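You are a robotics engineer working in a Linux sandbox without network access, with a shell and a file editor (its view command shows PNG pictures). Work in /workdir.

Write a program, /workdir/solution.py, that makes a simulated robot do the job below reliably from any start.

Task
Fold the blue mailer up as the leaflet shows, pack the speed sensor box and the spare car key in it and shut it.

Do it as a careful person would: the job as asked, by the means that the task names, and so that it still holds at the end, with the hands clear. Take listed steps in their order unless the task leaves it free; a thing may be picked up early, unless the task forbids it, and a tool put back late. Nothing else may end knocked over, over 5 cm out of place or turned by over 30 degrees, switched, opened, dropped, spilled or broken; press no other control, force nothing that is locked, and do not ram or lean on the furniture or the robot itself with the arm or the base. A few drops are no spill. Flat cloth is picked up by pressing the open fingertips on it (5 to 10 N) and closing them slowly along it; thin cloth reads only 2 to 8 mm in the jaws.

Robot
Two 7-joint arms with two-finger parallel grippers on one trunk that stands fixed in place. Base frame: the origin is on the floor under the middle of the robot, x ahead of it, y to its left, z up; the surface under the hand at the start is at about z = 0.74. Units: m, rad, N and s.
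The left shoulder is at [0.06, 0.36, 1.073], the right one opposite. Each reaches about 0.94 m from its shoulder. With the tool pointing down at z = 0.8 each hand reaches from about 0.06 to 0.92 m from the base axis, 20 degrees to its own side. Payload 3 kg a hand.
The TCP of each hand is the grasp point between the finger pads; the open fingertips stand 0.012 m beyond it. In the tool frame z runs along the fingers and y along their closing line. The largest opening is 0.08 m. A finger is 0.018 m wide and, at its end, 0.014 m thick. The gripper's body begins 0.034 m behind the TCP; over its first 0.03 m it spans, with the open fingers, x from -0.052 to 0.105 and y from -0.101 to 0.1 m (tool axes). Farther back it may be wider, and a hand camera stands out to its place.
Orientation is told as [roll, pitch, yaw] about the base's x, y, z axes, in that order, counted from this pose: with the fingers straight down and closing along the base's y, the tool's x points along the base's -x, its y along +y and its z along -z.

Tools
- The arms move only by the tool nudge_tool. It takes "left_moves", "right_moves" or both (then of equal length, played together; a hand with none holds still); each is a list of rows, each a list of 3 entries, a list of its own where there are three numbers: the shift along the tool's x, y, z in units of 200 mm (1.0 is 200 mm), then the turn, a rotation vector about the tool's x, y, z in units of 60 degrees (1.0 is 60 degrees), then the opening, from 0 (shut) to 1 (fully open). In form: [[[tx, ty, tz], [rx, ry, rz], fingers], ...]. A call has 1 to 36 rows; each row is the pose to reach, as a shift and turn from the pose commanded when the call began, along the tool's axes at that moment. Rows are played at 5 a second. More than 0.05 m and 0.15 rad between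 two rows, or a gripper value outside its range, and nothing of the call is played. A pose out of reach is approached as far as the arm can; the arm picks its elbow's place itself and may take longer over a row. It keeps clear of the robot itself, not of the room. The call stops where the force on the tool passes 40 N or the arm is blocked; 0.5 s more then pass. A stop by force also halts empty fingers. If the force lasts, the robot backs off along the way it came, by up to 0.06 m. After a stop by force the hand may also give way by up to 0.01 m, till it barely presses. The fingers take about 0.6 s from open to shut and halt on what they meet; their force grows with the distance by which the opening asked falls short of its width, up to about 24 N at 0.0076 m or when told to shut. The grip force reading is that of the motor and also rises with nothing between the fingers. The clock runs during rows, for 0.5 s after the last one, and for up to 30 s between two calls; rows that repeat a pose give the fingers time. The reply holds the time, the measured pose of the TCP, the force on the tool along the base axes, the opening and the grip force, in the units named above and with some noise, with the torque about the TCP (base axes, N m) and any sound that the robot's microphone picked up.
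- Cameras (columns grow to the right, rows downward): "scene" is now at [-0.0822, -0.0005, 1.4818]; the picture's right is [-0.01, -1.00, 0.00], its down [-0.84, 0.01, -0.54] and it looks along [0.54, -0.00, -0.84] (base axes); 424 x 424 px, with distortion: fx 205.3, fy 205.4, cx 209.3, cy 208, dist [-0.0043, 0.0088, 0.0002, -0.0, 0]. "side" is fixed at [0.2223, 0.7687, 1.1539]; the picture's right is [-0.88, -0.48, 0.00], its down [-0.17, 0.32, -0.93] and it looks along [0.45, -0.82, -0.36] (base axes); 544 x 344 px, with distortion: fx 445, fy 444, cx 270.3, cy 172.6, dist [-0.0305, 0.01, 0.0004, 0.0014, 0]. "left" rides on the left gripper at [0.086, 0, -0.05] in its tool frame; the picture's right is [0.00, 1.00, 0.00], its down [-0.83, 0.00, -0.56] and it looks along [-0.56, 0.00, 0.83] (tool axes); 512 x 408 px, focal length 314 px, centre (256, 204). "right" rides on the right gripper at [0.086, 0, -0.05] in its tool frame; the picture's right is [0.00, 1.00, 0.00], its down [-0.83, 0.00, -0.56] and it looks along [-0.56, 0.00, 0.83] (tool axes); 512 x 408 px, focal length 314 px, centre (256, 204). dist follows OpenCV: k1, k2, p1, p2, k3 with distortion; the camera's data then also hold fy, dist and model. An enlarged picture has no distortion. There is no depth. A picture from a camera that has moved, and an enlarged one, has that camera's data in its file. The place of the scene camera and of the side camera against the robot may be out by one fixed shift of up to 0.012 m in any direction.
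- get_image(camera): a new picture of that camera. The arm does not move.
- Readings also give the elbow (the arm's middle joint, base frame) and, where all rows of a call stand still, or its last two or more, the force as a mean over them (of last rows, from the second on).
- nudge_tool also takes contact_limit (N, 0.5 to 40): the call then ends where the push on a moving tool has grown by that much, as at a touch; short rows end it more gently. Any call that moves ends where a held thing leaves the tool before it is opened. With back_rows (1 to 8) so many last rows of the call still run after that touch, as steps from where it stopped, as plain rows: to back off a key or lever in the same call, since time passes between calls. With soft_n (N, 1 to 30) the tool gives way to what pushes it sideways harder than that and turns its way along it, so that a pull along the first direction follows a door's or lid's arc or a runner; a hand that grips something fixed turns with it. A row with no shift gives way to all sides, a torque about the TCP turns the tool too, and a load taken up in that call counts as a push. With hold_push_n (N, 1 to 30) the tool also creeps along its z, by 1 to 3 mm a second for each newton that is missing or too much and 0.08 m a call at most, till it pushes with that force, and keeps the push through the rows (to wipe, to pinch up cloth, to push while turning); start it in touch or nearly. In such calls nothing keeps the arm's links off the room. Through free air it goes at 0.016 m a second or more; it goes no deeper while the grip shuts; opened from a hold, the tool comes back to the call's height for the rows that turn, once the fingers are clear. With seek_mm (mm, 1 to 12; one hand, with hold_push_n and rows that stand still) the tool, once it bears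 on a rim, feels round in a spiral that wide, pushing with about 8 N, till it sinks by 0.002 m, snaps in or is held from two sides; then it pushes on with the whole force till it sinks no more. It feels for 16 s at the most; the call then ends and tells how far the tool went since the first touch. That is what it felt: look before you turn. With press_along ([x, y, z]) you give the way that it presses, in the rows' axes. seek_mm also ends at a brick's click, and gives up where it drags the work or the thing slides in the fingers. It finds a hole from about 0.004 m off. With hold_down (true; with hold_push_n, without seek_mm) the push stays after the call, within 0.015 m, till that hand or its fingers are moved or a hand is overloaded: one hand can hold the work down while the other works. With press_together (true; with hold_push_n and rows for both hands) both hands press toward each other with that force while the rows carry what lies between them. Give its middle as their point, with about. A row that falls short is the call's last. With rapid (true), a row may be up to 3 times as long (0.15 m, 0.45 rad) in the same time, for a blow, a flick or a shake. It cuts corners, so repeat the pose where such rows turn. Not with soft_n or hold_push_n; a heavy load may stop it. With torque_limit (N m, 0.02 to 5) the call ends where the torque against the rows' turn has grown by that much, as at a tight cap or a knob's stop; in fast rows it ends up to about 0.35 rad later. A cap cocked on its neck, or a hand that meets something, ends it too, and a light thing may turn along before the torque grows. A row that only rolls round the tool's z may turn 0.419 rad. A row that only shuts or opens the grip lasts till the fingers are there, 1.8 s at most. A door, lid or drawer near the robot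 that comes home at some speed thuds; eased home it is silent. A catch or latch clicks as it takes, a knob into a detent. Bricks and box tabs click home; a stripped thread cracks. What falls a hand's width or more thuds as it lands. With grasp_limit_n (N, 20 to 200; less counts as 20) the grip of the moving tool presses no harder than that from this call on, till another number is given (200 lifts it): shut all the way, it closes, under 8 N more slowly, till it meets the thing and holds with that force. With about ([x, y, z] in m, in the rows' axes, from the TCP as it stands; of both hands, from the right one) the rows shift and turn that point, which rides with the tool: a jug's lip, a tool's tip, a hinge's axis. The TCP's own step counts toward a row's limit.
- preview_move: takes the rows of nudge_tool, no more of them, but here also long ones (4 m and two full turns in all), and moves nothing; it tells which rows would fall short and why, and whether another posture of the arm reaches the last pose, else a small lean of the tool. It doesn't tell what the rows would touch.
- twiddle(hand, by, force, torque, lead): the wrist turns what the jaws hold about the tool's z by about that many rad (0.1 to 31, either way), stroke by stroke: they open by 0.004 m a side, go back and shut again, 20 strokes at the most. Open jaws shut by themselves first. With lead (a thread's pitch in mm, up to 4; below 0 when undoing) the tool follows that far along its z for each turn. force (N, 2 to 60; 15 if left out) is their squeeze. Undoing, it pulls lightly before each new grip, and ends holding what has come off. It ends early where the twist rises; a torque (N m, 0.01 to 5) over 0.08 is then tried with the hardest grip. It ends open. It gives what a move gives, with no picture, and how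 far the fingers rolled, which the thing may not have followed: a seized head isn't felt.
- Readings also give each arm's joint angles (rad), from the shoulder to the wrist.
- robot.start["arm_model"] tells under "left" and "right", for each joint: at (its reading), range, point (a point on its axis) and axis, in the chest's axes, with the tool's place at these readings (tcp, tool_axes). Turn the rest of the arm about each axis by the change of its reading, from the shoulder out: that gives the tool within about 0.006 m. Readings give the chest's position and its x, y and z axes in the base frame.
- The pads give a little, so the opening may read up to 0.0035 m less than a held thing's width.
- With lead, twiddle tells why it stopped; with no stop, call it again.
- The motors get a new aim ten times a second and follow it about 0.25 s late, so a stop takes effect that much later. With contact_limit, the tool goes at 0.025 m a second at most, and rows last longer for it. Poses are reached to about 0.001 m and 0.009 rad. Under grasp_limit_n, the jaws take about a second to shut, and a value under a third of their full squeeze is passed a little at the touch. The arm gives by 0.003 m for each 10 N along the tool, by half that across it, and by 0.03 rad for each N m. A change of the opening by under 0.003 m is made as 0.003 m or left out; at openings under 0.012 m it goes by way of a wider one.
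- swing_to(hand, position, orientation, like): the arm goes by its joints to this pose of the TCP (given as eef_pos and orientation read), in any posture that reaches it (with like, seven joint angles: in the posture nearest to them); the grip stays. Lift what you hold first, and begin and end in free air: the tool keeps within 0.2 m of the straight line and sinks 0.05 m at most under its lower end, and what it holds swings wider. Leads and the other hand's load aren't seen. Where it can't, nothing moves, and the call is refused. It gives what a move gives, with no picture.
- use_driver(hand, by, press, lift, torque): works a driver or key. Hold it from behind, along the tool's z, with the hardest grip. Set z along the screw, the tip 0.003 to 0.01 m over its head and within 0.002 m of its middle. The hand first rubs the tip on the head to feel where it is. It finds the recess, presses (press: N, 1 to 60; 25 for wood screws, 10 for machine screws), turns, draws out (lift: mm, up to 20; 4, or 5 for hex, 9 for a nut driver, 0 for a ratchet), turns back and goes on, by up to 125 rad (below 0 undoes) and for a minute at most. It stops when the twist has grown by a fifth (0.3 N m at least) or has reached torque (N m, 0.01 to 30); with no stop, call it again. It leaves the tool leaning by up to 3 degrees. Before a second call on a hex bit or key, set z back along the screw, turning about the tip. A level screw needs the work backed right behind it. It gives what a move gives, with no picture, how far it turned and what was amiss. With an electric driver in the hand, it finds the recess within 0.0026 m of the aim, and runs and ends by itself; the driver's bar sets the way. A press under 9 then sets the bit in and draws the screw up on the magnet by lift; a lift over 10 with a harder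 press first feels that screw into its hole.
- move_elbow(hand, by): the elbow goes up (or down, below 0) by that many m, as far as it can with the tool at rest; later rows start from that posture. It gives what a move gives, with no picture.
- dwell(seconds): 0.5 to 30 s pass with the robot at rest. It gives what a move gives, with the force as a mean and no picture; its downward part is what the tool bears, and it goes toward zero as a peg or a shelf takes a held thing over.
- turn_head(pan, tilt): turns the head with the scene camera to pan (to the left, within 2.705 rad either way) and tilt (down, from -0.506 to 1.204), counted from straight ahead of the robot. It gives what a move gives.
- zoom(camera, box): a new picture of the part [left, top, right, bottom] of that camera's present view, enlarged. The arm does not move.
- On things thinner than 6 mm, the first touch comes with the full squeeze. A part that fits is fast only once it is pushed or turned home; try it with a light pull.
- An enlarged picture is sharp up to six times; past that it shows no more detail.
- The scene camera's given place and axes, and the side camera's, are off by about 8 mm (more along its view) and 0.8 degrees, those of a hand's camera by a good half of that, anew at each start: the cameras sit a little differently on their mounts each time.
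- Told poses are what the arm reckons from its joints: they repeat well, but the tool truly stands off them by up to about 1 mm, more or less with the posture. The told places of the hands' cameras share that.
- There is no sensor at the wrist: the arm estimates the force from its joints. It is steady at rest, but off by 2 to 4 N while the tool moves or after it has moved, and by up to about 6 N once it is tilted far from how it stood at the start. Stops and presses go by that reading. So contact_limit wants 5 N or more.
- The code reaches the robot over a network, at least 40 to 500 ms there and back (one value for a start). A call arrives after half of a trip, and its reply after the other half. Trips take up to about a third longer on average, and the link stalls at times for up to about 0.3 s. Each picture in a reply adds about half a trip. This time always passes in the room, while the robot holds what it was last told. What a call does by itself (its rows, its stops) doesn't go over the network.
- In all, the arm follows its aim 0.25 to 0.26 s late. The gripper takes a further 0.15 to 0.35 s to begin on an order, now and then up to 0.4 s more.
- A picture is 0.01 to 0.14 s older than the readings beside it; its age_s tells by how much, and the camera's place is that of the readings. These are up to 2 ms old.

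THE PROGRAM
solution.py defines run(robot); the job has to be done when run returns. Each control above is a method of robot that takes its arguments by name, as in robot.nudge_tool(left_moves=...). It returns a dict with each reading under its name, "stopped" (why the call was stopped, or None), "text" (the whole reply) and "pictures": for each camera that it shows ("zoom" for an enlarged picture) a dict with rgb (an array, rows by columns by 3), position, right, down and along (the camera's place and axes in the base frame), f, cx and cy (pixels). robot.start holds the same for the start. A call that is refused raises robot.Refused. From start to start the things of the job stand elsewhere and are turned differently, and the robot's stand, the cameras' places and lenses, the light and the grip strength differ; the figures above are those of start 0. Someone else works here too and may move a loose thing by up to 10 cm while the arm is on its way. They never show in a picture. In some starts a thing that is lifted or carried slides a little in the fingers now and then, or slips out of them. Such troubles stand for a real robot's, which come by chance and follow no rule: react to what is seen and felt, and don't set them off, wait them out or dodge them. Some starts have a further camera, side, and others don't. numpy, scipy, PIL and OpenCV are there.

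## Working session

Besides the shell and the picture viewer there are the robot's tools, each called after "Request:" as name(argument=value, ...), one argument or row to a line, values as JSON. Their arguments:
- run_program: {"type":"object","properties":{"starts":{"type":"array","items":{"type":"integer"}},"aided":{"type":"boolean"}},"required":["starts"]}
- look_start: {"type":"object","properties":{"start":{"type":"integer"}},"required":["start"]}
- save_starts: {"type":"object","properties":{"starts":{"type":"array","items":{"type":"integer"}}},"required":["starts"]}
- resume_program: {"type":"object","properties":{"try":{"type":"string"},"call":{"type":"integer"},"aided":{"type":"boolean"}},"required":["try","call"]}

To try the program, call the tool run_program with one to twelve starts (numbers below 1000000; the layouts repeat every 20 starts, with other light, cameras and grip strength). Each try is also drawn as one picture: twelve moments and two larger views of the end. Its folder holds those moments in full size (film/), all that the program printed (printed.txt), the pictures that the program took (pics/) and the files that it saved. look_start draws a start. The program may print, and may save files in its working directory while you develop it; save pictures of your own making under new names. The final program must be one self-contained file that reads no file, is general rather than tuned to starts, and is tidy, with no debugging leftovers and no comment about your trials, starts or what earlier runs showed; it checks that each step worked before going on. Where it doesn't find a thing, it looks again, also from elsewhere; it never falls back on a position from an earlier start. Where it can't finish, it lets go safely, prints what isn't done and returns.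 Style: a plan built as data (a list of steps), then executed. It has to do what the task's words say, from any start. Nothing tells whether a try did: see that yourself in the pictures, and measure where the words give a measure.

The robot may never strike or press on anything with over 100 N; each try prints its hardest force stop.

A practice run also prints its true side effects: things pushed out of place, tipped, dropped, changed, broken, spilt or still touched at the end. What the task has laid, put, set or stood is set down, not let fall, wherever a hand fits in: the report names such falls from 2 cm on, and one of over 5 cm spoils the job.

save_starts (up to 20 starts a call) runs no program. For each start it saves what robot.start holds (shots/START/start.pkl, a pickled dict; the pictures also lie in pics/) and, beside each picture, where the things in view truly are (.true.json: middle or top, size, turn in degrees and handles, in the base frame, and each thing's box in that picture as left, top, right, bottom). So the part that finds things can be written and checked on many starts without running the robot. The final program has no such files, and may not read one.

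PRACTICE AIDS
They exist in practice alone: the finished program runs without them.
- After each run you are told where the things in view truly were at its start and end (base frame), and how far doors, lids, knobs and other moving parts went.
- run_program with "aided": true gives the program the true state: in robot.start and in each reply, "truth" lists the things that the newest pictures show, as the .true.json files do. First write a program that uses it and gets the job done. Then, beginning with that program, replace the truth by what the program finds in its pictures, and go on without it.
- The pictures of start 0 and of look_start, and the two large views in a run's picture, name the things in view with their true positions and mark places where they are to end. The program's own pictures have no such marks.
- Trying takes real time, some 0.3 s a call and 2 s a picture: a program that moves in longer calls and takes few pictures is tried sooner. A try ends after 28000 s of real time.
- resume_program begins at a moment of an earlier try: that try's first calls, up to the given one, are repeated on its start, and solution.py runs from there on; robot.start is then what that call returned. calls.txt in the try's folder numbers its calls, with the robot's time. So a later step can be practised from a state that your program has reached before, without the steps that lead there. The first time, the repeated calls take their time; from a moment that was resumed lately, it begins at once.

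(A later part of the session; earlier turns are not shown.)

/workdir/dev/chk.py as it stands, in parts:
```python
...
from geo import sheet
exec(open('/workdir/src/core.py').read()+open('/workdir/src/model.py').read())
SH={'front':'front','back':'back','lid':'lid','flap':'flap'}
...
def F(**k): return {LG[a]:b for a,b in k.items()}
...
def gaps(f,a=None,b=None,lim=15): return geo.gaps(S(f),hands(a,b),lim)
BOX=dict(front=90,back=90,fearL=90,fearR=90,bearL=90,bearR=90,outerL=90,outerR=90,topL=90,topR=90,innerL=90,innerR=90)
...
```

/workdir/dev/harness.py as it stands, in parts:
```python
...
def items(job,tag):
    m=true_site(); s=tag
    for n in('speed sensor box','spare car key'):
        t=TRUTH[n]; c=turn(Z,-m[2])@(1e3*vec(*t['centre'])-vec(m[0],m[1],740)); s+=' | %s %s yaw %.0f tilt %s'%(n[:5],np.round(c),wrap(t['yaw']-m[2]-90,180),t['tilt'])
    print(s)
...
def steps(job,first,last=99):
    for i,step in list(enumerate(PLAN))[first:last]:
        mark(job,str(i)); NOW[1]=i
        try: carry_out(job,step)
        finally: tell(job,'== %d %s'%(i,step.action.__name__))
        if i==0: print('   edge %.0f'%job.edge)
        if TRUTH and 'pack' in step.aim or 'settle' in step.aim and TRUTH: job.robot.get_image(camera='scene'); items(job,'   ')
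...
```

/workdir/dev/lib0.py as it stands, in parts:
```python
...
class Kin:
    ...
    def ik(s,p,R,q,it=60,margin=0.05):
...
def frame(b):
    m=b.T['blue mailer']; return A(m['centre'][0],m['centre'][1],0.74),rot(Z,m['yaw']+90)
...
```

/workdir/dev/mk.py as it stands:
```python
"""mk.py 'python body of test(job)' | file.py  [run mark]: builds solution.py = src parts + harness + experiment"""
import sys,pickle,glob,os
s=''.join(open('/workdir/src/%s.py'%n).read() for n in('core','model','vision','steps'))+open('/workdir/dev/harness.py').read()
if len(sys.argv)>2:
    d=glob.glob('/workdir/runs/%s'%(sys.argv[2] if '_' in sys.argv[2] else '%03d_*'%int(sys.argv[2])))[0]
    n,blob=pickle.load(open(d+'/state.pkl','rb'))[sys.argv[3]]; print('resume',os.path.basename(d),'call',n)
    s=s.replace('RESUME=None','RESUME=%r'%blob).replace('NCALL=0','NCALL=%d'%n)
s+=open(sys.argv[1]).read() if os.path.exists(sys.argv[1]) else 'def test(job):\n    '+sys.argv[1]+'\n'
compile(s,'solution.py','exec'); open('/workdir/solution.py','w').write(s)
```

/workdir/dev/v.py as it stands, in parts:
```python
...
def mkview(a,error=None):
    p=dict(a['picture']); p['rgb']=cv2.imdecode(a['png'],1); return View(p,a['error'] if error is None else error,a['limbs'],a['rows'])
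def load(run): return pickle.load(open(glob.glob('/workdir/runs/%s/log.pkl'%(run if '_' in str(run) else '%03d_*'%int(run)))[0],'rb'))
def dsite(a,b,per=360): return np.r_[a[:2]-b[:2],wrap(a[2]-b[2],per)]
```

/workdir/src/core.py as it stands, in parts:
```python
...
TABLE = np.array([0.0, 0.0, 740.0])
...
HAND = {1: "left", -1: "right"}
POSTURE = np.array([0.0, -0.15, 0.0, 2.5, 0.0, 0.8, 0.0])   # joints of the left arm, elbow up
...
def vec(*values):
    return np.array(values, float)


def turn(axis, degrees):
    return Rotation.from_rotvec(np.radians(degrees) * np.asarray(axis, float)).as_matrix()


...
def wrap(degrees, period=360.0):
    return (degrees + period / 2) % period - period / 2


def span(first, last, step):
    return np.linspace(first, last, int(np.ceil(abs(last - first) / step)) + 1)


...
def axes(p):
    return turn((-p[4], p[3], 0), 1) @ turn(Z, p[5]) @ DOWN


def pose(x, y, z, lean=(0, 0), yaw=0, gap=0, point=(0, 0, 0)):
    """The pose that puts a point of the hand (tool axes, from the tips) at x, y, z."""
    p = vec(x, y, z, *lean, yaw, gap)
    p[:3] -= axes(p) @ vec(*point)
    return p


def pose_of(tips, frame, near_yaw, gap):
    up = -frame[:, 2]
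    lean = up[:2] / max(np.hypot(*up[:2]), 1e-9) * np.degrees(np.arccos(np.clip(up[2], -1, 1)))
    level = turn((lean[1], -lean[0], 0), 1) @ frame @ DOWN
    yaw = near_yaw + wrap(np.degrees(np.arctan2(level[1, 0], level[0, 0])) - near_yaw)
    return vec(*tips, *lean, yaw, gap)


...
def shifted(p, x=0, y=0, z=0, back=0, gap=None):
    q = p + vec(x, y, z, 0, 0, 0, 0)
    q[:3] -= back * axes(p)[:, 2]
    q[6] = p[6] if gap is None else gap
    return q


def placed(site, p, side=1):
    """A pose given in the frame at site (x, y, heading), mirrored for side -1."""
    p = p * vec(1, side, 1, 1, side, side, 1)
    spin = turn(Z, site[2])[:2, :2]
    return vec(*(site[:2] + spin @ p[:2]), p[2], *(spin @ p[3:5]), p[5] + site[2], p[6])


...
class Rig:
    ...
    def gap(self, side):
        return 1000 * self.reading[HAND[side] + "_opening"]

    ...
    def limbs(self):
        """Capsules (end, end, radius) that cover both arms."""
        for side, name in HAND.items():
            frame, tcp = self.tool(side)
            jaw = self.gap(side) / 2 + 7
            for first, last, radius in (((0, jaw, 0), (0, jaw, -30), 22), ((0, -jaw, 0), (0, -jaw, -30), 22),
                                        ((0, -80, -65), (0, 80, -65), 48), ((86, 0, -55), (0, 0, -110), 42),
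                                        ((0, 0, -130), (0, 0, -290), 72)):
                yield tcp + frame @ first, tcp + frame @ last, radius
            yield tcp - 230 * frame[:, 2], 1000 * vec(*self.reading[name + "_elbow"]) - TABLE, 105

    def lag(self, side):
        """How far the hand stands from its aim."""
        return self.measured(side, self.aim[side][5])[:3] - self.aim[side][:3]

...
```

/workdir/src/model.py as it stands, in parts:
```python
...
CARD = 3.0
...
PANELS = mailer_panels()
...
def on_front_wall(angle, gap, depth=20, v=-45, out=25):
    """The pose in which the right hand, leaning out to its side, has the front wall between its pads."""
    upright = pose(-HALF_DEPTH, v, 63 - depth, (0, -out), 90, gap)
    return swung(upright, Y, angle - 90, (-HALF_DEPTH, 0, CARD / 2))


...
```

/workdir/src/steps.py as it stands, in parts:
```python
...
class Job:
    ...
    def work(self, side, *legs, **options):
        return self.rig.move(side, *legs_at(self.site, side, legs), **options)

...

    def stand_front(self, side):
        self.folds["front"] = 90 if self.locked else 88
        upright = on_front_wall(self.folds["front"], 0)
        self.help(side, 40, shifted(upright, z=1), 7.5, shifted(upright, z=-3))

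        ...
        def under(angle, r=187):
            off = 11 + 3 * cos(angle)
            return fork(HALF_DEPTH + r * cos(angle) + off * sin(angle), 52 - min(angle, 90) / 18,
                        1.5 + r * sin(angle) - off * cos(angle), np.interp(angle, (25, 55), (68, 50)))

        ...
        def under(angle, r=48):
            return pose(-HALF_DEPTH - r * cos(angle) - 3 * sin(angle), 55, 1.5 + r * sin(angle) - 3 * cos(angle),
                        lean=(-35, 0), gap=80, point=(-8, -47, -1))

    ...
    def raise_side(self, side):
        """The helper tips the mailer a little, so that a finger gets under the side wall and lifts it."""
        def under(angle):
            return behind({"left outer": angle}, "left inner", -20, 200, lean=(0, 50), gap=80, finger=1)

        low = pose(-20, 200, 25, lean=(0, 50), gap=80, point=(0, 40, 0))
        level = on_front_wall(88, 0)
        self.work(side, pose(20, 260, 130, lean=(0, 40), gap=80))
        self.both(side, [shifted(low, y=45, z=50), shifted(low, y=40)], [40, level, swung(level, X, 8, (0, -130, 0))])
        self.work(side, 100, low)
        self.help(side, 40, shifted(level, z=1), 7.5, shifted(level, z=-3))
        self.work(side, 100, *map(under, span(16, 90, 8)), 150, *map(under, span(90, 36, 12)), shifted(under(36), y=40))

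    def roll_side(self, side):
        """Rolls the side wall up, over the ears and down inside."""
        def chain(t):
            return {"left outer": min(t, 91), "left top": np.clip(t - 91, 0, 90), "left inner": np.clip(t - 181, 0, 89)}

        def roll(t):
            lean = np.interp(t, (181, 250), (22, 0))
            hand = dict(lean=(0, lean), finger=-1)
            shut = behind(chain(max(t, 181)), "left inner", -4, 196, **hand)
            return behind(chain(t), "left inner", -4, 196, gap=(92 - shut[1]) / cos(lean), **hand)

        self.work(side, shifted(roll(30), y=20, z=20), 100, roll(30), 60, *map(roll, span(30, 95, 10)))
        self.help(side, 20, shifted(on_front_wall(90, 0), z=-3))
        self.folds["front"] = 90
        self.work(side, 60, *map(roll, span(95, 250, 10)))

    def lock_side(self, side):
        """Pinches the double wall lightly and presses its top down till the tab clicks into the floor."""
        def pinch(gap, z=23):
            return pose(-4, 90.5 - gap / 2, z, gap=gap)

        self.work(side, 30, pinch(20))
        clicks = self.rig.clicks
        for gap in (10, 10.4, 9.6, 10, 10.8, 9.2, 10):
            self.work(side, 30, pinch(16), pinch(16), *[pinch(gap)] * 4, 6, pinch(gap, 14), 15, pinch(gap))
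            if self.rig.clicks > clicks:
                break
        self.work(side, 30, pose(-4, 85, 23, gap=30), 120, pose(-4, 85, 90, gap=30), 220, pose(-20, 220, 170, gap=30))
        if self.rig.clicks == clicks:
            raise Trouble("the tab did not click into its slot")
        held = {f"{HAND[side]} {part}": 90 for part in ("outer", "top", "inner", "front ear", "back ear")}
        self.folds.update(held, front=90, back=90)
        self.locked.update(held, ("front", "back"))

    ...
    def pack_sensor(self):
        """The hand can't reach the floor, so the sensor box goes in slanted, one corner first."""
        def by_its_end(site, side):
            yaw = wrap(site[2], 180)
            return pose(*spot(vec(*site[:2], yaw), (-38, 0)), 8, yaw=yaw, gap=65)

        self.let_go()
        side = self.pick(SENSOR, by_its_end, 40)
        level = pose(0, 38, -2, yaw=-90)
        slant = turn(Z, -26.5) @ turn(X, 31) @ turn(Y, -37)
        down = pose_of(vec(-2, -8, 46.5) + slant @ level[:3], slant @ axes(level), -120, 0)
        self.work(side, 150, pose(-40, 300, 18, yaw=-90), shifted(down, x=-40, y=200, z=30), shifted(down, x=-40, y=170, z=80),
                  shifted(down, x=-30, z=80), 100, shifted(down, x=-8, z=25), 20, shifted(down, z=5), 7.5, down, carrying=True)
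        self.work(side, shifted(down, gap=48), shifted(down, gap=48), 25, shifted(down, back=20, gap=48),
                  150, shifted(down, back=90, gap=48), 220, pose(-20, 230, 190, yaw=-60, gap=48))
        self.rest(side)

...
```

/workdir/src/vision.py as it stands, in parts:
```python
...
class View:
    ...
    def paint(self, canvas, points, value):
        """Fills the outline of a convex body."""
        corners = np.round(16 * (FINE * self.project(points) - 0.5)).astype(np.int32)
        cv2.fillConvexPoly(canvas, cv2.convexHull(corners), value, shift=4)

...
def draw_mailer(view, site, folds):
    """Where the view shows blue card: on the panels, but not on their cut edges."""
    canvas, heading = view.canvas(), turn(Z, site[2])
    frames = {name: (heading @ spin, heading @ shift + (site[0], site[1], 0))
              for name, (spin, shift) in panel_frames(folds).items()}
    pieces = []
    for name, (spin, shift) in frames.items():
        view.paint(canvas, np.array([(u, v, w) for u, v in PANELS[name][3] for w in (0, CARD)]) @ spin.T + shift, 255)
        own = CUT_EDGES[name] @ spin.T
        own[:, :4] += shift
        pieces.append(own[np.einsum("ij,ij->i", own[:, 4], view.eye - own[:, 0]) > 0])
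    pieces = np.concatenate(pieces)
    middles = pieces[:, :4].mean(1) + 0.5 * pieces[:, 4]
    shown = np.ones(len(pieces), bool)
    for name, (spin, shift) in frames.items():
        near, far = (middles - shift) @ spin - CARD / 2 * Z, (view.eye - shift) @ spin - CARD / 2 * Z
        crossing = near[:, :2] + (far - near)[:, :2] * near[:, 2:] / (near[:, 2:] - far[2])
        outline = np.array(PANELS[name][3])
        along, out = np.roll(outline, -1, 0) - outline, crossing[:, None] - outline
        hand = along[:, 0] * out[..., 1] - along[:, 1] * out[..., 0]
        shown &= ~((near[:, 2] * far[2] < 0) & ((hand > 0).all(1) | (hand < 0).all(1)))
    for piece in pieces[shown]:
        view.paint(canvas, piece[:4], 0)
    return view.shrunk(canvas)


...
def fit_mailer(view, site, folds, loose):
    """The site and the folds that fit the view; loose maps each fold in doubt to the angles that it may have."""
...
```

```bash
cd /workdir && python3 - <<'EOF'
s=open('src/core.py').read()
old=s[s.index("            jaw = self.gap(side) / 2 + 7\n"):s.index("    def lag(self")]
new='''            jaw = self.gap(side) / 2 + 7
            roll = turn(Z, side * np.degrees(self.reading[name + "_joint angles"][6]))
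            wrist = roll @ (88, 0, -207)
            for first, last, radius in (((0, jaw, 0), (0, jaw, -30), 22), ((0, -jaw, 0), (0, -jaw, -30), 22),
                                        ((0, -80, -65), (0, 80, -65), 48), ((86, 0, -55), (0, 0, -110), 42),
                                        ((0, 0, -130), (0, 0, -250), 68), (wrist - 75 * roll[:, 1], wrist + 75 * roll[:, 1], 70)):
                yield tcp + frame @ first, tcp + frame @ last, radius
            yield tcp + frame @ wrist, 1000 * vec(*self.reading[name + "_elbow"]) - TABLE, 105

'''
s=s.replace(old,new)
open('src/core.py','w').write(s)
s=open('src/vision.py').read()
s=s.replace('''        view.paint(canvas, np.array([(u, v, w) for u, v in PANELS[name][3] for w in (0, CARD)]) @ spin.T + shift, 255)
''','''        corners = np.array([(u, v, w) for u, v in PANELS[name][3] for w in (0, CARD)]) @ spin.T + shift
        view.paint(canvas, np.maximum(corners, (-np.inf, -np.inf, CARD)), 255)
''')
open('src/vision.py','w').write(s)
s=open('src/steps.py').read()
s=s.replace('''        level = on_front_wall(88, 0)
        self.work(side, pose(20, 260''','''        level = on_front_wall(self.upright(), 0)
        self.work(side, pose(20, 260''')
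s=s.replace('''        self.folds["front"] = 90 if self.locked else 88
        upright = on_front_wall(self.folds["front"], 0)
''','''        self.folds["front"] = self.upright()
        upright = on_front_wall(self.upright(), 0)
''')
s=s.replace('''    def stand_front(self, side):
''','''    def upright(self):
        """The angle for the front wall; till it is locked, it leans out enough for the side walls to pass its ears."""
        return 90 if self.locked else 88

    def stand_front(self, side):
''')
s=s.replace("150, *map(under, span(90, 36, 12)), shifted(under(36), y=40))","150, *map(under, span(90, 40, 12)), shifted(under(40), y=100))")
s=s.replace("self.work(side, shifted(roll(30), y=20, z=20), 100, roll(30), 60, *map(roll, span(30, 95, 10)))","self.work(side, shifted(roll(35), y=45), 100, roll(35), 60, *map(roll, span(35, 95, 10)))")
s=s.replace('''        self.folds.update(held, front=90, back=90)
        self.locked.update(held, ("front", "back"))''','''        self.folds.update(held, front=90, back=89)
        self.locked.update(held, ["front"])''')
open('src/steps.py','w').write(s)
EOF
cat > /tmp/b.py <<'EOF'
exec(open('/workdir/dev/v.py').read())
for run in ('058_start2','060_start2'):
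  for l in [l for l in load(run) if l[0]=='fit']:
    a=l[1]; T=a['truth']; v=mkview(a); m=T['blue mailer']; ts=vec(1e3*m['centre'][0],1e3*m['centre'][1],wrap(m['yaw']+90))
    lo=dict(l[4]); 
    if 'back' in l[3]: lo.setdefault('back',())
    s,f=fit_mailer(v,l[2],l[3],lo); print(a['step'],dsite(l[5][0],ts),dsite(s,ts))
EOF
python3 /tmp/b.py; python3 dev/mk.py 'steps(job,12,20)' 060_start2 12
```

```text
 [ 1.1 -0.5  0.4] [ 1.1 -0.5  0.4]
4 [ 0.5 -0.4 -0.1] [ 0.5 -0.4 -0.1]
5 [ 1.3  0.2 -0.1] [ 0.9  0.2 -0.1]
6 [ 1.  -0.   0.1] [0.6 0.  0.1]
7 [ 1.5 -0.1 -0.3] [ 1.3 -0.1 -0.2]
8 [ 2.2 -0.9  0. ] [ 1.4 -0.7 -0.1]
9 [ 1.7 -0.9 -0. ] [ 1.1 -0.8 -0.1]
9 [ 1.9 -0.4 -0.6] [ 1.2 -0.5 -0.4]
9 [ 1.6 -0.3 -0. ] [ 1.  -0.2 -0.1]
9 [ 1.7 -0.2 -0.4] [ 1.  -0.3 -0.3]
10 [ 1.7 -0.1 -0.4] [ 1.  -0.1 -0.3]
11 [ 4.  -0.6 -0.3] [ 1.7 -0.1 -0.6]
12 [ 3.3 -0.4 -0.2] [ 1.8 -0.3 -0.5]
resume 060_start2 call 204
```

Request:
resume_program(
  try="060_start2",
  call=204,
  aided=true,
)

```text
start 2: the program ran to its end; ended at 568 s after 41 calls; force stops 0; side effects: pp sensor is still touched; picture: runs/063_start2/film.png
truly, at the start (base frame, m): blue mailer middle [0.603, -0.074, 0.741], turned 109.0 degrees; speed sensor box middle [0.507, 0.34, 0.75], turned 98.0 degrees; blue mailer inside top [0.599, -0.075, 0.743], turned 109.0 degrees; spare car key middle [0.63, -0.375, 0.748], turned -103.0 degrees; blue mailer left back ear middle [0.562, -0.201, 0.741], turned to 0.0 degrees (shut 90.0, open 0.0); blue mailer left inner wall middle [0.663, -0.25, 0.741], turned to -0.0 degrees (shut 90.0, open 0.0); blue mailer left wall top middle [0.652, -0.219, 0.741], turned to -0.0 degrees (shut 90.0, open 0.0); blue mailer left lid wing middle [0.481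, -0.22, 0.741], turned to 0.0 degrees (shut 90.0, open 0.0); blue mailer right inner wall middle [0.543, 0.102, 0.741], turned to -0.0 degrees (shut 90.0, open 0.0); blue mailer left outer wall middle [0.641, -0.186, 0.741], turned to -0.0 degrees (shut 90.0, open 0.0); blue mailer right wall top middle [0.554, 0.071, 0.741], turned to -0.0 degrees (shut 90.0, open 0.0); blue mailer right outer wall middle [0.565, 0.039, 0.741], turned to -0.0 degrees (shut 90.0, open 0.0); blue mailer right back ear middle [0.492, 0.002, 0.741], turned to 0.0 degrees (shut 90.0, open 0.0); blue mailer back wall middle [0.525, -0.1, 0.741], turned to -0.0 degrees (shut 90.0, open 0.0); blue mailer lid middle [0.449, -0.126, 0.741], turned to -0.0 degrees (shut 90.0, open 0.0); blue mailer left front ear middle [0.714, -0.15, 0.741], turned to -0.0 degrees (shut 90.0, open 0.0)
truly, at the end (base frame, m): blue mailer middle [0.584, -0.002, 0.741], turned -90.0 degrees; speed sensor box middle [0.542, 0.192, 0.816], turned 64.0 degrees; blue mailer inside top [0.588, -0.002, 0.743], turned -90.0 degrees; spare car key middle [0.505, -0.441, 0.748], turned -90.0 degrees; blue mailer left wall top middle [0.584, 0.084, 0.803], turned to 81.8 degrees (shut 90.0, open 0.0); blue mailer left lid wing middle [0.637, 0.098, 0.852], turned to -1.1 degrees (shut 90.0, open 0.0); blue mailer left outer wall middle [0.584, 0.087, 0.772], turned to 89.6 degrees (shut 90.0, open 0.0); blue mailer left inner wall middle [0.584, 0.08, 0.774], turned to 97.4 degrees (shut 90.0, open 0.0); blue mailer left back ear middle [0.613, 0.084, 0.771], turned to 89.4 degrees (shut 90.0, open 0.0); blue mailer front wall middle [0.533, -0.002, 0.772], turned to 90.0 degrees (shut 90.0, open 0.0); blue mailer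 lid middle [0.637, -0.002, 0.852], turned to 0.1 degrees (shut 90.0, open 0.0); blue mailer back wall middle [0.636, -0.002, 0.772], turned to 89.4 degrees (shut 90.0, open 0.0); blue mailer tuck flap middle [0.637, -0.002, 0.929], turned to 0.8 degrees (shut 90.0, open 0.0); blue mailer right lid wing middle [0.637, -0.101, 0.853], turned to -1.4 degrees (shut 90.0, open 0.0); blue mailer right wall top middle [0.584, -0.087, 0.803], turned to 80.7 degrees (shut 90.0, open 0.0); blue mailer right outer wall middle [0.584, -0.09, 0.772], turned to 89.6 degrees (shut 90.0, open 0.0)
truly, parts that move: blue mailer left back ear turns from 90 (shut) to 0 (open) degrees: 0 at the start, 0 to 89.7 on the way, 89.4 at the end; blue mailer left inner wall turns from 90 (shut) to 0 (open) degrees: -0 at the start, -0 to 110 on the way, 97.4 at the end; blue mailer left wall top turns from 90 (shut) to 0 (open) degrees: -0 at the start, -0 to 98.9 on the way, 81.8 at the end; blue mailer left lid wing turns from 90 (shut) to 0 (open) degrees: 0 at the start, -1.1 to 0 on the way, -1.1 at the end; blue mailer right inner wall turns from 90 (shut) to 0 (open) degrees: -0 at the start, -0 to 98.6 on the way, 98.5 at the end; blue mailer left outer wall turns from 90 (shut) to 0 (open) degrees: -0 at the start, -0 to 90.2 on the way, 89.6 at the end; blue mailer right wall top turns from 90 (shut) to 0 (open) degrees: -0 at the start, -0 to 80.7 on the way, 80.7 at the end; blue mailer right outer wall turns from 90 (shut) to 0 (open) degrees: -0 at the start, -0 to 89.6 on the way, 89.6 at the end
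   fit mis 0.001 err [ 3.  -0.1 -0. ] bearL 0 fearL -3
   [221] stopped: stopped in row 9 (left hand): the held thing left the tool; the commanded pose is now the measured one
   [223] heard: click
   fit mis 0.000 err [ 0.7 -0.8 -0.3] outerL -0
== 12 fold_side t543 n227  | 585 -2 0 | j1 0.1 0.1
   fit mis 0.000 err [ 1.2 -0.4 -0.1] 
   item speed err [4.1 1.9 0.6]
   item speed err [-0.  -0.2 -0. ]
   [240] left hand out of reach, approached as far as the arm can: row 2 (row 2: joint 6 at its end (1 is at the shoulder); short by 0.004 m and 0.052 rad)
== 13 pack_sensor t567 n240  | 584 -2 0 | j1 1.3 -0.0
HALT Trouble('left hand out of reach, approached as far as the arm can: row 2 (row 2: joint 6 at its end (1 is at the shoulder); short by 0.004 m and 0.052 rad)')
   at [('pack_sensor', 978), ('work', 659), ('move', 198), ('play', 187)]
halt t567 n241  | 584 -2 0 | j1 1.3 -0.0 | lag [0. 0. 0.] F [-2.  1. -0.] gap 38.6
halt t567 n241  | 584 -2 0 | j1 1.3 -0.0 | lag [0.2 0.3 0. ] F [ 0. -0.  0.] gap 39.9
marks 12:205 13:227 end:245
```

```bash
cd /workdir && grep -n "class Kin" -A45 dev/lib0.py; cat > /tmp/c.py <<'EOF'
exec(open('/workdir/dev/chk.py').read())
import pickle
np.set_printoptions(precision=2,suppress=True,linewidth=200)
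level = pose(0, 38, -2, yaw=-90)
slant = turn(Z, -26.5) @ turn(X, 31) @ turn(Y, -37)
down = pose_of(vec(-2, -8, 46.5) + slant @ level[:3], slant @ axes(level), -120, 0)
print(down,axes(down))
st=pickle.loads(pickle.load(open('/workdir/runs/063_start2/state.pkl','rb'))['end'][1])
print(st['reading']['left_joint angles'],st['reading']['left_elbow'],st['aim'])
s=pickle.load(open('/workdir/shots/2/start.pkl','rb')); print(s['arm_model']['left']['range'],s['arm_model']['right']['range'])
EOF
python3 /tmp/c.py; grep -n "def pack_sensor" -A22 keep/src_049/steps.py; grep -n "== \|j1" runs/049*/printed.txt | head
```

```text
84:class Kin:
85-    def __init__(s,start,h):
86-        m=start['arm_model'][h]; C=np.array(start['chest axes']).T; o=A(*start['chest position'])
87-        s.q0=A(*m['at']); s.lim=np.array(m['range']); s.pt=np.array(m['point'])@C.T+o
88-        s.ax=np.array(m['axis'])@C.T; s.ax/=np.linalg.norm(s.ax,axis=1)[:,None]
89-        s.p=C@A(*m['tcp'])+o; s.R=Rot.from_matrix(C@np.array(m['tool_axes']).T).as_matrix()
90-        s.K=[skew(a) for a in s.ax]
91-    def fk(s,q):
92-        R=np.eye(3); t=np.zeros(3); P=[];W=[]
93-        for i in range(7):
94-            P.append(R@s.pt[i]+t); W.append(R@s.ax[i]); d=q[i]-s.q0[i]; K=s.K[i]
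95-            Ri=np.eye(3)+np.sin(d)*K+(1-np.cos(d))*K@K
96-            t=t+R@(s.pt[i]-Ri@s.pt[i]); R=R@Ri
97-        return R@s.p+t,R@s.R,np.array(P),np.array(W)
98-    def ik(s,p,R,q,it=60,margin=0.05):
99-        q=np.array(q,float); lo=s.lim[:,0]+margin; hi=s.lim[:,1]-margin
100-        for _ in range(it):
101-            pp,RR,P,W=s.fk(q); e=np.r_[p-pp,0.3*rv(R@RR.T)]
102-            if np.linalg.norm(e)<1e-4: break
103-            J=np.vstack([np.cross(W,pp-P).T,0.3*W.T])
104-            for _ in range(3):
105-                dq=J.T@np.linalg.solve(J@J.T+1e-4*np.eye(6),e)
106-                bad=((q<=lo)&(dq<0))|((q>=hi)&(dq>0))
107-                if not bad.any(): break
108-                J[:,bad]=0
109-            q=np.clip(q+dq*min(1,0.3/max(1e-9,abs(dq).max())),lo,hi)
110-        return q,np.linalg.norm(e)
111-def frame(b):
112-    m=b.T['blue mailer']; return A(m['centre'][0],m['centre'][1],0.74),rot(Z,m['yaw']+90)
113-def ang(b,*names): return [b.T[n]['now'] if n in b.T else None for n in names]
114-def short(b,h,tag,*names):
115-    p,R=b.meas(h); print(tag,'err',np.round((p-b.cmd[h][0])*1e3,1),'F',np.round(b.force(h),1),ang(b,*names))
116-
117-def run(robot):
118-    b=Bot(robot)
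119-    try: test(b,robot)
120-    except Halt:
121-        for h in b.cmd: b.st(h,'HALT')
122-        b.pic('side','halt_side'); b.pic('scene','halt_scene'); b.angles()
123-    finally:
124-        b.keep(); pickle.dump(b.log,open('state.pkl','wb'))
[  13.98   21.35   64.7   -46.36   -6.39 -127.1     0.  ] [[ 0.38  0.58  0.72]
 [ 0.77 -0.63  0.1 ]
 [ 0.52  0.52 -0.68]]
[1.332, 0.721, -0.899, 2.651, 0.042, -0.569, -1.499] [0.1809, 0.135, 1.277] {1: array([ 558.48,  222.  ,   91.99,  -44.09,   -6.11, -125.55,    0.  ]), -1: array([ 514.67, -360.  ,  210.  ,    0.  ,    0.  ,    0.  ,   40.  ])}
[[-2.86234, 2.86234], [-1.72788, 1.72788], [-2.86234, 2.86234], [0.10472, 3.03687], [-2.86234, 2.86234], [-0.57596, 3.12414], [-3.64774, 2.07694]] [[-2.86234, 2.86234], [-1.72788, 1.72788], [-2.86234, 2.86234], [0.10472, 3.03687], [-2.86234, 2.86234], [-0.57596, 3.12414], [-3.64774, 2.07694]]
235:    def pack_sensor(self, side):
236-        x, y, yaw = self.find("speed sensor box")
237-        yaw = wrap(yaw + 70, 180) - 70
238-        grip = pose(x - 38 * cos(yaw), y - 38 * sin(yaw), 8, yaw=yaw, gap=65)
239-        self.rig.move(side, shifted(grip, z=150), shifted(grip, z=30), 60, grip, shifted(grip, gap=0), 80, shifted(grip, z=30, gap=0),
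240-                      220, shifted(grip, z=170, gap=0), carrying=True)
241-        print('gap', self.rig.gap(side))
242-        held = pose(0, 38, -2, yaw=-90)
243-        spin = turn(Z, -26.5) @ turn(X, 31) @ turn(Y, -37)
244-        down = pose_of(vec(-2, -8, 46.5) + spin @ held[:3], spin @ axes(held), -120, 0)
245-        self.work(side, 150, shifted(down, x=-40, z=100), 100, shifted(down, x=-8, z=25), 20, shifted(down, z=5), 7.5, down, carrying=True)
246-        items(self, 'down', side); snap(self, 'a')
247-        self.work(side, shifted(down, gap=48), shifted(down, gap=48))
248-        items(self, 'open', side)
249-        self.work(side, 25, shifted(down, back=20, gap=48), 150, shifted(down, back=90, gap=48), 220, pose(-20, 230, 190, yaw=-60, gap=48))
250-        items(self, 'away', side); snap(self, 'b', 'scene')
251-
252-    def tilt_back(self, side):
253-        level = on_front_wall(90, 0)
254-        self.help(side, shifted(shifted(level, gap=40), y=-60, z=110), shifted(level, z=60, gap=40), 120, shifted(level, gap=40), level)
255-        for angle in (20, 28, 36):
256-            self.help(side, 60, swung(level, Y, angle, (53, 0, 0)), carrying=True)
257-            items(self, 'tilt %d' % angle, -side)
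1:== drop_front1 t321 front 90 back 90 fearL 89 bearL 89 wingL -1 outerL 90 topL 85 innerL 94 fearR 90 bearR 90 wingR -1 outerR 90 topR 81 innerR 99 | 569 3 -1
6:== pack_sensor1 t344 front 90 back 90 fearL 89 bearL 89 wingL -1 outerL 90 topL 85 innerL 94 fearR 90 bearR 90 wingR -1 outerR 90 topR 81 innerR 99 | 565 3 -2
11:== tilt_back1 t362 front 90 back 90 fearL 89 bearL 89 wingL -1 outerL 90 topL 85 innerL 94 fearR 90 bearR 90 wingR -1 outerR 90 topR 81 innerR 99 | 565 4 -2
15:== pack_key-1 t378 front 90 back 91 lid 49 flap 1 fearL 89 bearL 89 wingL -10 outerL 90 topL 95 innerL 84 fearR 90 bearR 90 wingR -9 outerR 90 topR 95 innerR 84 | 503 169 39
```

```bash
cd /workdir && cat > dev/kin.py <<'EOF'
import pickle
_s=open('/workdir/dev/lib0.py').read()
Rot=Rotation; A=vec
def skew(a): return np.array([[0,-a[2],a[1]],[a[2],0,-a[0]],[-a[1],a[0],0]])
def rv(R): return Rotation.from_matrix(R).as_rotvec()
exec(_s[_s.index('class Kin:'):_s.index('def frame(b)')])
_st=pickle.load(open('/workdir/shots/2/start.pkl','rb')); KIN={s:Kin(_st,h) for s,h in HAND.items()}
def joints(side,poses,q=None):
    q=POSTURE*[side,1,side,1,side,1,side] if q is None else q; out=[]
    for p in poses:
        q,e=KIN[side].ik((shifted(p,back=12.5)[:3]+TABLE)/1e3,axes(p),q,margin=0); out.append((q.copy(),e))
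    return out
def dense(ps,n=6): return [a+(b-a)*t for a,b in zip(ps,ps[1:]) for t in np.linspace(0,1,n,endpoint=False)]+[ps[-1]]
EOF
cat > /tmp/c.py <<'EOF'
exec(open('/workdir/dev/chk.py').read()); exec(open('/workdir/dev/kin.py').read())
np.set_printoptions(precision=2,suppress=True,linewidth=200)
level = pose(0, 38, -2, yaw=-90)
slant = turn(Z, -26.5) @ turn(X, 31) @ turn(Y, -37)
down = pose_of(vec(-2, -8, 46.5) + slant @ level[:3], slant @ axes(level), -120, 0)
C=np.array([(x,y,z) for x in(-20,20) for y in np.linspace(-50,50,9) for z in(-10,10)])
loc=(C-level[:3])@axes(level)
path=[pose(-70,300,18,yaw=-90),pose(-70,210,90,yaw=-90),pose(-65,70,95,yaw=-90),shifted(down,x=-30,z=70),shifted(down,x=-8,z=25),down]
ps=dense(path,5)
for sx in (570,):
  J=joints(1,[placed(vec(sx,0,0),p) for p in ps])
  for p,(q,e) in zip(ps,J):
    c=loc@axes(p).T+p[:3]; ring=(abs(c[:,0])<58)&(abs(c[:,1])<95)&~((abs(c[:,0])<49.5)&(abs(c[:,1])<80))
    p=p.copy(); p[6]=38
    print(p.round(),q,'%.3f'%e,'low',c[:,2].min().round(),'overwall',c[ring,2].min().round() if ring.any() else '', 'umax',c[:,0].max().round(),{k[0][2:]+'/'+k[1]:round(float(v),1) for k,v in gaps(F(**BOX),p,lim=8).items()})
EOF
python3 /tmp/c.py
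```

```text
[-70. 300.  18.   0.   0. -90.  38.] [ 0.05  0.38  0.06  2.55 -0.11  0.22 -1.35] 0.000 low 10.0 overwall  umax -50.0 {}
[-70. 282.  32.   0.   0. -90.  38.] [ 0.08  0.34  0.08  2.55 -0.1   0.25 -1.32] 0.000 low 24.0 overwall  umax -50.0 {}
[-70. 264.  47.   0.   0. -90.  38.] [ 0.11  0.3   0.09  2.55 -0.09  0.29 -1.29] 0.000 low 39.0 overwall  umax -50.0 {}
[-70. 246.  61.   0.   0. -90.  38.] [ 0.13  0.27  0.11  2.54 -0.08  0.34 -1.26] 0.000 low 53.0 overwall  umax -50.0 {}
[-70. 228.  76.   0.   0. -90.  38.] [ 0.16  0.23  0.12  2.53 -0.08  0.38 -1.22] 0.000 low 68.0 overwall  umax -50.0 {}
[-70. 210.  90.   0.   0. -90.  38.] [ 0.18  0.2   0.14  2.52 -0.07  0.42 -1.19] 0.000 low 82.0 overwall  umax -50.0 {}
[-69. 182.  91.   0.   0. -90.  38.] [ 0.22  0.22  0.15  2.48 -0.08  0.44 -1.13] 0.000 low 83.0 overwall 83.0 umax -49.0 {}
[-68. 154.  92.   0.   0. -90.  38.] [ 0.26  0.25  0.16  2.44 -0.09  0.46 -1.07] 0.000 low 84.0 overwall 84.0 umax -48.0 {}
[-67. 126.  93.   0.   0. -90.  38.] [ 0.3   0.27  0.17  2.39 -0.1   0.48 -1.01] 0.000 low 85.0 overwall 85.0 umax -47.0 {}
[-66.  98.  94.   0.   0. -90.  38.] [ 0.34  0.3   0.18  2.34 -0.11  0.5  -0.96] 0.000 low 86.0 overwall 86.0 umax -46.0 {}
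[-65.  70.  95.   0.   0. -90.  38.] [ 0.38  0.33  0.19  2.29 -0.12  0.53 -0.91] 0.000 low 87.0 overwall 87.0 umax -45.0 {}
[-55.  60. 103.  -9.  -1. -97.  38.] [ 0.48  0.32  0.1   2.32 -0.36  0.4  -0.81] 0.000 low 88.0 overwall  umax -33.0 {}
[ -45.   51.  111.  -19.   -3. -105.   38.] [ 0.62  0.31 -0.04  2.32 -0.67  0.32 -0.63] 0.000 low 86.0 overwall 117.0 umax -22.0 {}
[ -36.   41.  119.  -28.   -4. -112.   38.] [ 0.78  0.33 -0.2   2.29 -1.03  0.3  -0.4 ] 0.000 low 83.0 overwall 98.0 umax -12.0 {}
[ -26.   31.  127.  -37.   -5. -120.   38.] [ 0.91  0.35 -0.3   2.24 -1.35  0.35 -0.19] 0.000 low 78.0 overwall 92.0 umax -2.0 {}
[ -16.   21.  135.  -46.   -6. -127.   38.] [ 1.    0.37 -0.35  2.21 -1.59  0.45 -0.06] 0.000 low 74.0 overwall 74.0 umax 6.0 {}
[ -12.   21.  126.  -46.   -6. -127.   38.] [ 0.99  0.4  -0.35  2.19 -1.61  0.44 -0.04] 0.000 low 65.0 overwall 65.0 umax 10.0 {}
[  -7.   21.  117.  -46.   -6. -127.   38.] [ 0.99  0.43 -0.35  2.17 -1.62  0.44 -0.02] 0.000 low 56.0 overwall 76.0 umax 15.0 {}
[  -3.   21.  108.  -46.   -6. -127.   38.] [ 0.98  0.46 -0.35  2.15 -1.64  0.43  0.  ] 0.000 low 47.0 overwall 60.0 umax 19.0 {}
[   2.   21.   99.  -46.   -6. -127.   38.] [ 0.97  0.49 -0.35  2.12 -1.65  0.42  0.02] 0.000 low 38.0 overwall 51.0 umax 23.0 {}
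[   6.   21.   90.  -46.   -6. -127.   38.] [ 0.97  0.52 -0.35  2.1  -1.67  0.41  0.04] 0.000 low 29.0 overwall  umax 28.0 {}
[   8.   21.   85.  -46.   -6. -127.   38.] [ 0.97  0.54 -0.35  2.09 -1.68  0.41  0.06] 0.000 low 24.0 overwall  umax 29.0 {}
[   9.   21.   80.  -46.   -6. -127.   38.] [ 0.96  0.55 -0.35  2.08 -1.69  0.4   0.07] 0.000 low 19.0 overwall  umax 31.0 {}
[  11.   21.   75.  -46.   -6. -127.   38.] [ 0.96  0.57 -0.35  2.07 -1.69  0.4   0.08] 0.000 low 14.0 overwall  umax 33.0 {}
[  12.   21.   70.  -46.   -6. -127.   38.] [ 0.96  0.58 -0.35  2.06 -1.7   0.4   0.09] 0.000 low 9.0 overwall  umax 34.0 {'fin-/front': 6.4, 'palm/front': 5.7, 'block/front': 7.1}
[  14.   21.   65.  -46.   -6. -127.   38.] [ 0.95  0.6  -0.35  2.05 -1.71  0.4   0.1 ] 0.000 low 4.0 overwall  umax 36.0 {'fin-/front': 3.9, 'palm/front': 0.9, 'block/front': 2.1}
```

```bash
cd /workdir && sed -i 's/^path=.*/path=[pose(-65,70,92,yaw=-90),shifted(down,x=-25,z=72),shifted(down,x=-3,z=55),shifted(down,z=5),down]/' /tmp/c.py && sed -i 's/lim=8/lim=14/' /tmp/c.py && python3 /tmp/c.py | cut -c1-50,100-260
```

```text
[-65.  70.  92.   0.   0. -90.  38.] [ 0.33  0.34 rwall 84.0 umax -45.0 {'palm/lid': 13.0, 'palm/flap': 13.0, 'palm/wingL': 13.0}
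[-54.  60. 101.  -9.  -1. -97.  38.] [ 0.43  0.32 rwall  umax -32.0 {'palm/flap': 10.7}
[ -43.   51.  110.  -19.   -3. -105.   38.] [ 0.585.0 overwall 98.0 umax -20.0 {'palm/flap': 12.6}
[ -33.   41.  119.  -28.   -4. -112.   38.] [ 0.733.0 overwall 95.0 umax -9.0 {}
[ -22.   31.  128.  -37.   -5. -120.   38.] [ 0.859.0 overwall 88.0 umax 2.0 {}
[ -11.   21.  137.  -46.   -6. -127.   38.] [ 0.936.0 overwall 76.0 umax 11.0 {}
[  -7.   21.  133.  -46.   -6. -127.   38.] [ 0.932.0 overwall 92.0 umax 15.0 {}
[  -2.   21.  130.  -46.   -6. -127.   38.] [ 0.939.0 overwall 82.0 umax 20.0 {}
[   2.   21.  127.  -46.   -6. -127.   38.] [ 0.925.0 overwall 79.0 umax 24.0 {}
[   7.   21.  123.  -46.   -6. -127.   38.] [ 0.922.0 overwall  umax 28.0 {}
[  11.   21.  120.  -46.   -6. -127.   38.] [ 0.919.0 overwall  umax 33.0 {'palm/flap': 11.9}
[  12.   21.  110.  -46.   -6. -127.   38.] [ 0.919.0 overwall  umax 33.0 {'palm/flap': 11.3}
[  12.   21.  100.  -46.   -6. -127.   38.] [ 0.919.0 overwall  umax 34.0 {'palm/flap': 10.7}
[  13.   21.   90.  -46.   -6. -127.   38.] [ 0.919.0 overwall  umax 35.0 {'palm/flap': 10.1}
[  13.   21.   80.  -46.   -6. -127.   38.] [ 0.919.0 overwall  umax 35.0 {'palm/front': 12.5, 'palm/lid': 11.4, 'palm/flap': 9.5}
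[  14.   21.   70.  -46.   -6. -127.   38.] [ 0.91.0 overwall  umax 36.0 {'fin-/front': 7.5, 'palm/front': 4.6, 'palm/lid': 8.9, 'palm/flap': 9.0, 'palm/fearL': 11.7, 'palm/outerL': 11.9, 'palm/topL': 11.5, 'pal
[  14.   21.   69.  -46.   -6. -127.   38.] [ 0.91.0 overwall  umax 36.0 {'fin-/front': 6.8, 'palm/front': 3.9, 'palm/lid': 8.9, 'palm/flap': 9.1, 'palm/fearL': 11.0, 'palm/outerL': 11.9, 'palm/topL': 11.5, 'pal
[  14.   21.   68.  -46.   -6. -127.   38.] [ 0.91.0 overwall  umax 36.0 {'fin-/front': 6.0, 'palm/front': 3.1, 'palm/lid': 8.9, 'palm/flap': 9.1, 'palm/fearL': 10.3, 'palm/outerL': 11.9, 'palm/topL': 11.5, 'pal
[  14.   21.   67.  -46.   -6. -127.   38.] [ 0.91.0 overwall  umax 36.0 {'fin-/front': 5.3, 'palm/front': 2.4, 'palm/lid': 8.9, 'palm/flap': 9.1, 'palm/fearL': 9.9, 'palm/outerL': 11.9, 'palm/topL': 11.5, 'palm
[  14.   21.   66.  -46.   -6. -127.   38.] [ 0.91.0 overwall  umax 36.0 {'fin-/front': 4.6, 'palm/front': 1.7, 'palm/lid': 8.9, 'palm/flap': 9.2, 'palm/fearL': 9.9, 'palm/outerL': 11.9, 'palm/topL': 11.5, 'palm
[  14.   21.   65.  -46.   -6. -127.   38.] [ 0.91.0 overwall  umax 36.0 {'fin-/front': 3.9, 'palm/front': 0.9, 'palm/lid': 8.9, 'palm/flap': 9.2, 'palm/fearL': 9.9, 'palm/outerL': 11.9, 'palm/topL': 11.5, 'palm
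```

```bash
cd /workdir && python3 - <<'EOF'
s=open('src/steps.py').read()
old=s[s.index("        self.work(side, 150, pose(-40, 300, 18, yaw=-90)"):s.index("        self.work(side, shifted(down, gap=48), shifted")]
new='''        self.work(side, 150, pose(-70, 300, 18, yaw=-90), pose(-70, 210, 90, yaw=-90), pose(-67, 70, 92, yaw=-90),
                  shifted(down, x=-25, z=72), 80, shifted(down, x=-3, z=55), shifted(down, z=20), 20, shifted(down, z=5),
                  7.5, down, carrying=True)
'''
s=s.replace(old,new)
open('src/steps.py','w').write(s)
EOF
python3 dev/mk.py 'steps(job,13,20)' 063_start2 13
```

```text
resume 063_start2 call 227
```

Request:
resume_program(
  try="063_start2",
  call=227,
  aided=true,
)

```text
start 2: the program ran to its end; ended at 717 s after 74 calls; force stops 1, the hardest at 44 N; side effects: pp mailer flap is still touched; speed sensor box was let fall 3 cm into its place; picture: runs/064_start2/film.png
truly, at the start (base frame, m): blue mailer middle [0.603, -0.074, 0.741], turned 109.0 degrees; speed sensor box middle [0.507, 0.34, 0.75], turned 98.0 degrees; blue mailer inside top [0.599, -0.075, 0.743], turned 109.0 degrees; spare car key middle [0.63, -0.375, 0.748], turned -103.0 degrees; blue mailer left back ear middle [0.562, -0.201, 0.741], turned to 0.0 degrees (shut 90.0, open 0.0); blue mailer left inner wall middle [0.663, -0.25, 0.741], turned to -0.0 degrees (shut 90.0, open 0.0); blue mailer left wall top middle [0.652, -0.219, 0.741], turned to -0.0 degrees (shut 90.0, open 0.0); blue mailer left lid wing middle [0.481, -0.22, 0.741], turned to 0.0 degrees (shut 90.0, open 0.0); blue mailer right inner wall middle [0.543, 0.102, 0.741], turned to -0.0 degrees (shut 90.0, open 0.0);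 blue mailer left outer wall middle [0.641, -0.186, 0.741], turned to -0.0 degrees (shut 90.0, open 0.0); blue mailer right wall top middle [0.554, 0.071, 0.741], turned to -0.0 degrees (shut 90.0, open 0.0); blue mailer right outer wall middle [0.565, 0.039, 0.741], turned to -0.0 degrees (shut 90.0, open 0.0); blue mailer right back ear middle [0.492, 0.002, 0.741], turned to 0.0 degrees (shut 90.0, open 0.0); blue mailer back wall middle [0.525, -0.1, 0.741], turned to -0.0 degrees (shut 90.0, open 0.0); blue mailer lid middle [0.449, -0.126, 0.741], turned to -0.0 degrees (shut 90.0, open 0.0); blue mailer left front ear middle [0.714, -0.15, 0.741], turned to -0.0 degrees (shut 90.0, open 0.0)
truly, at the end (base frame, m): blue mailer middle [0.53, -0.002, 0.745], turned -90.0 degrees; speed sensor box middle [0.554, -0.012, 0.755], turned 90.0 degrees; blue mailer inside top [0.534, -0.002, 0.747], turned -90.0 degrees; spare car key middle [0.515, -0.002, 0.756], turned -90.0 degrees; blue mailer lid middle [0.59, -0.001, 0.852], turned to -1.2 degrees (shut 90.0, open 0.0); blue mailer tuck flap middle [0.568, -0.001, 0.897], turned to 105.1 degrees (shut 90.0, open 0.0); blue mailer left lid wing middle [0.567, 0.074, 0.854], turned to 93.2 degrees (shut 90.0, open 0.0); blue mailer right lid wing middle [0.569, -0.076, 0.854], turned to 95.5 degrees (shut 90.0, open 0.0); blue mailer back wall middle [0.583, -0.001, 0.772], turned to 90.2 degrees (shut 90.0, open 0.0); blue mailer left back ear middle [0.56, 0.084, 0.772], turned to 89.5 degrees (shut 90.0, open 0.0); blue mailer left wall top middle [0.534, 0.084, 0.807], turned to 82.8 degrees (shut 90.0, open 0.0); blue mailer left inner wall middle [0.532, 0.08, 0.777], turned to 96.5 degrees (shut 90.0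, open 0.0); blue mailer right wall top middle [0.535, -0.087, 0.807], turned to 80.7 degrees (shut 90.0, open 0.0); blue mailer left outer wall middle [0.531, 0.087, 0.776], turned to 89.6 degrees (shut 90.0, open 0.0); blue mailer front wall middle [0.481, -0.002, 0.779], turned to 89.9 degrees (shut 90.0, open 0.0); blue mailer right outer wall middle [0.533, -0.09, 0.776], turned to 89.6 degrees (shut 90.0, open 0.0)
truly, parts that move: blue mailer left back ear turns from 90 (shut) to 0 (open) degrees: 0 at the start, 0 to 89.7 on the way, 89.5 at the end; blue mailer left inner wall turns from 90 (shut) to 0 (open) degrees: -0 at the start, -0 to 110 on the way, 96.5 at the end; blue mailer left wall top turns from 90 (shut) to 0 (open) degrees: -0 at the start, -0 to 82.8 on the way, 82.8 at the end; blue mailer left lid wing turns from 90 (shut) to 0 (open) degrees: 0 at the start, -1.1 to 159.9 on the way, 93.2 at the end; blue mailer right inner wall turns from 90 (shut) to 0 (open) degrees: -0 at the start, -0 to 98.6 on the way, 98.5 at the end; blue mailer left outer wall turns from 90 (shut) to 0 (open) degrees: -0 at the start, -0 to 90.2 on the way, 89.6 at the end; blue mailer right wall top turns from 90 (shut) to 0 (open) degrees: -0 at the start, -0 to 80.7 on the way, 80.7 at the end; blue mailer right outer wall turns from 90 (shut) to 0 (open) degrees: -0 at the start, -0 to 89.6 on the way, 89.6 at the end
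   fit mis 0.000 err [ 1.2 -0.6 -0.3] 
   item speed err [4.2 1.9 0.5]
   item speed err [ 0.1  0.1 -0. ]
== 13 pack_sensor t578 n244  | 584 -2 0 | j1 0.0 -0.0
    | speed [10. -3. 13.] yaw -26 tilt 0 | spare [ -79. -439.    8.] yaw 0 tilt 0
   fit mis 0.001 err [ 1.1 -0.8 -0.5] 
== 14 settle_sensor t599 n252  | 586 -2 0 | j1 0.0 -0.0
    | speed [ 23. -10.  13.] yaw -8 tilt 0 | spare [ -81. -439.    8.] yaw 0 tilt 0
   item spare err [ 1.1 -1.2 -0.1]
   item spare err [ 1.2 -0.1  0.1]
== 15 pack_key t621 n264  | 586 -2 0 | j1 0.0 0.1
    | speed [ 23. -10.  13.] yaw -8 tilt 0 | spare [-22.   0.  11.] yaw -1 tilt 0
   fit mis 0.001 err [ 1.  -0.9 -0.5] lid 0 wingL -0
== 16 fold_wing t647 n273 wingL 94 | 588 -2 0 | j1 0.0 0.1
   fit mis 0.000 err [ 1.7 -0.5 -0.2] lid 1 wingL 0
   fit mis 0.001 err [ 1.8 -0.7 -0.1] lid 0 wingL 1 wingR 1
== 17 fold_wing t678 n284 wingL 94 wingR 96 | 587 -3 0 | j1 -0.1 0.0
   fit mis 0.001 err [ 1.  -0.5 -0. ] lid 1 wingL 1 wingR 1 flap -1
== 18 fold_flap t696 n290 flap 61 wingL 93 wingR 96 | 587 -3 0 | j1 -0.1 0.0
   fit mis 0.001 err [ 2.1 -1.2  0. ] lid 1 wingL 1 wingR 1 flap -1
   [296] stopped: stopped in row 28 (right hand): the force on the tool passed its limit at 44 N (the readings are from after the stop); the commanded pose is now the m
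== 19 shut t716 n296 lid -3 flap 106 wingL 93 wingR 96 | 530 -2 0 tilt3 | j1 0.1 0.5
HALT Trouble('stopped in row 28 (right hand): the force on the tool passed its limit at 44 N (the readings are from after the stop); the commanded pose is now the measured one')
   at [('shut', 1038), ('work', 659), ('move', 198), ('play', 187)]
halt t716 n297 lid -3 flap 106 wingL 93 wingR 96 | 530 -2 0 tilt3 | j1 0.1 0.5 | lag [0.2 0.  0. ] F [-0. -1. -2.] gap 0.0
halt t716 n297 lid -3 flap 106 wingL 93 wingR 96 | 530 -2 0 tilt3 | j1 0.1 0.5 | lag [0. 0. 0.] F [-0. -1.  3.] gap 37.0
marks 13:228 14:245 15:253 16:265 17:273 18:284 19:290 end:301
```

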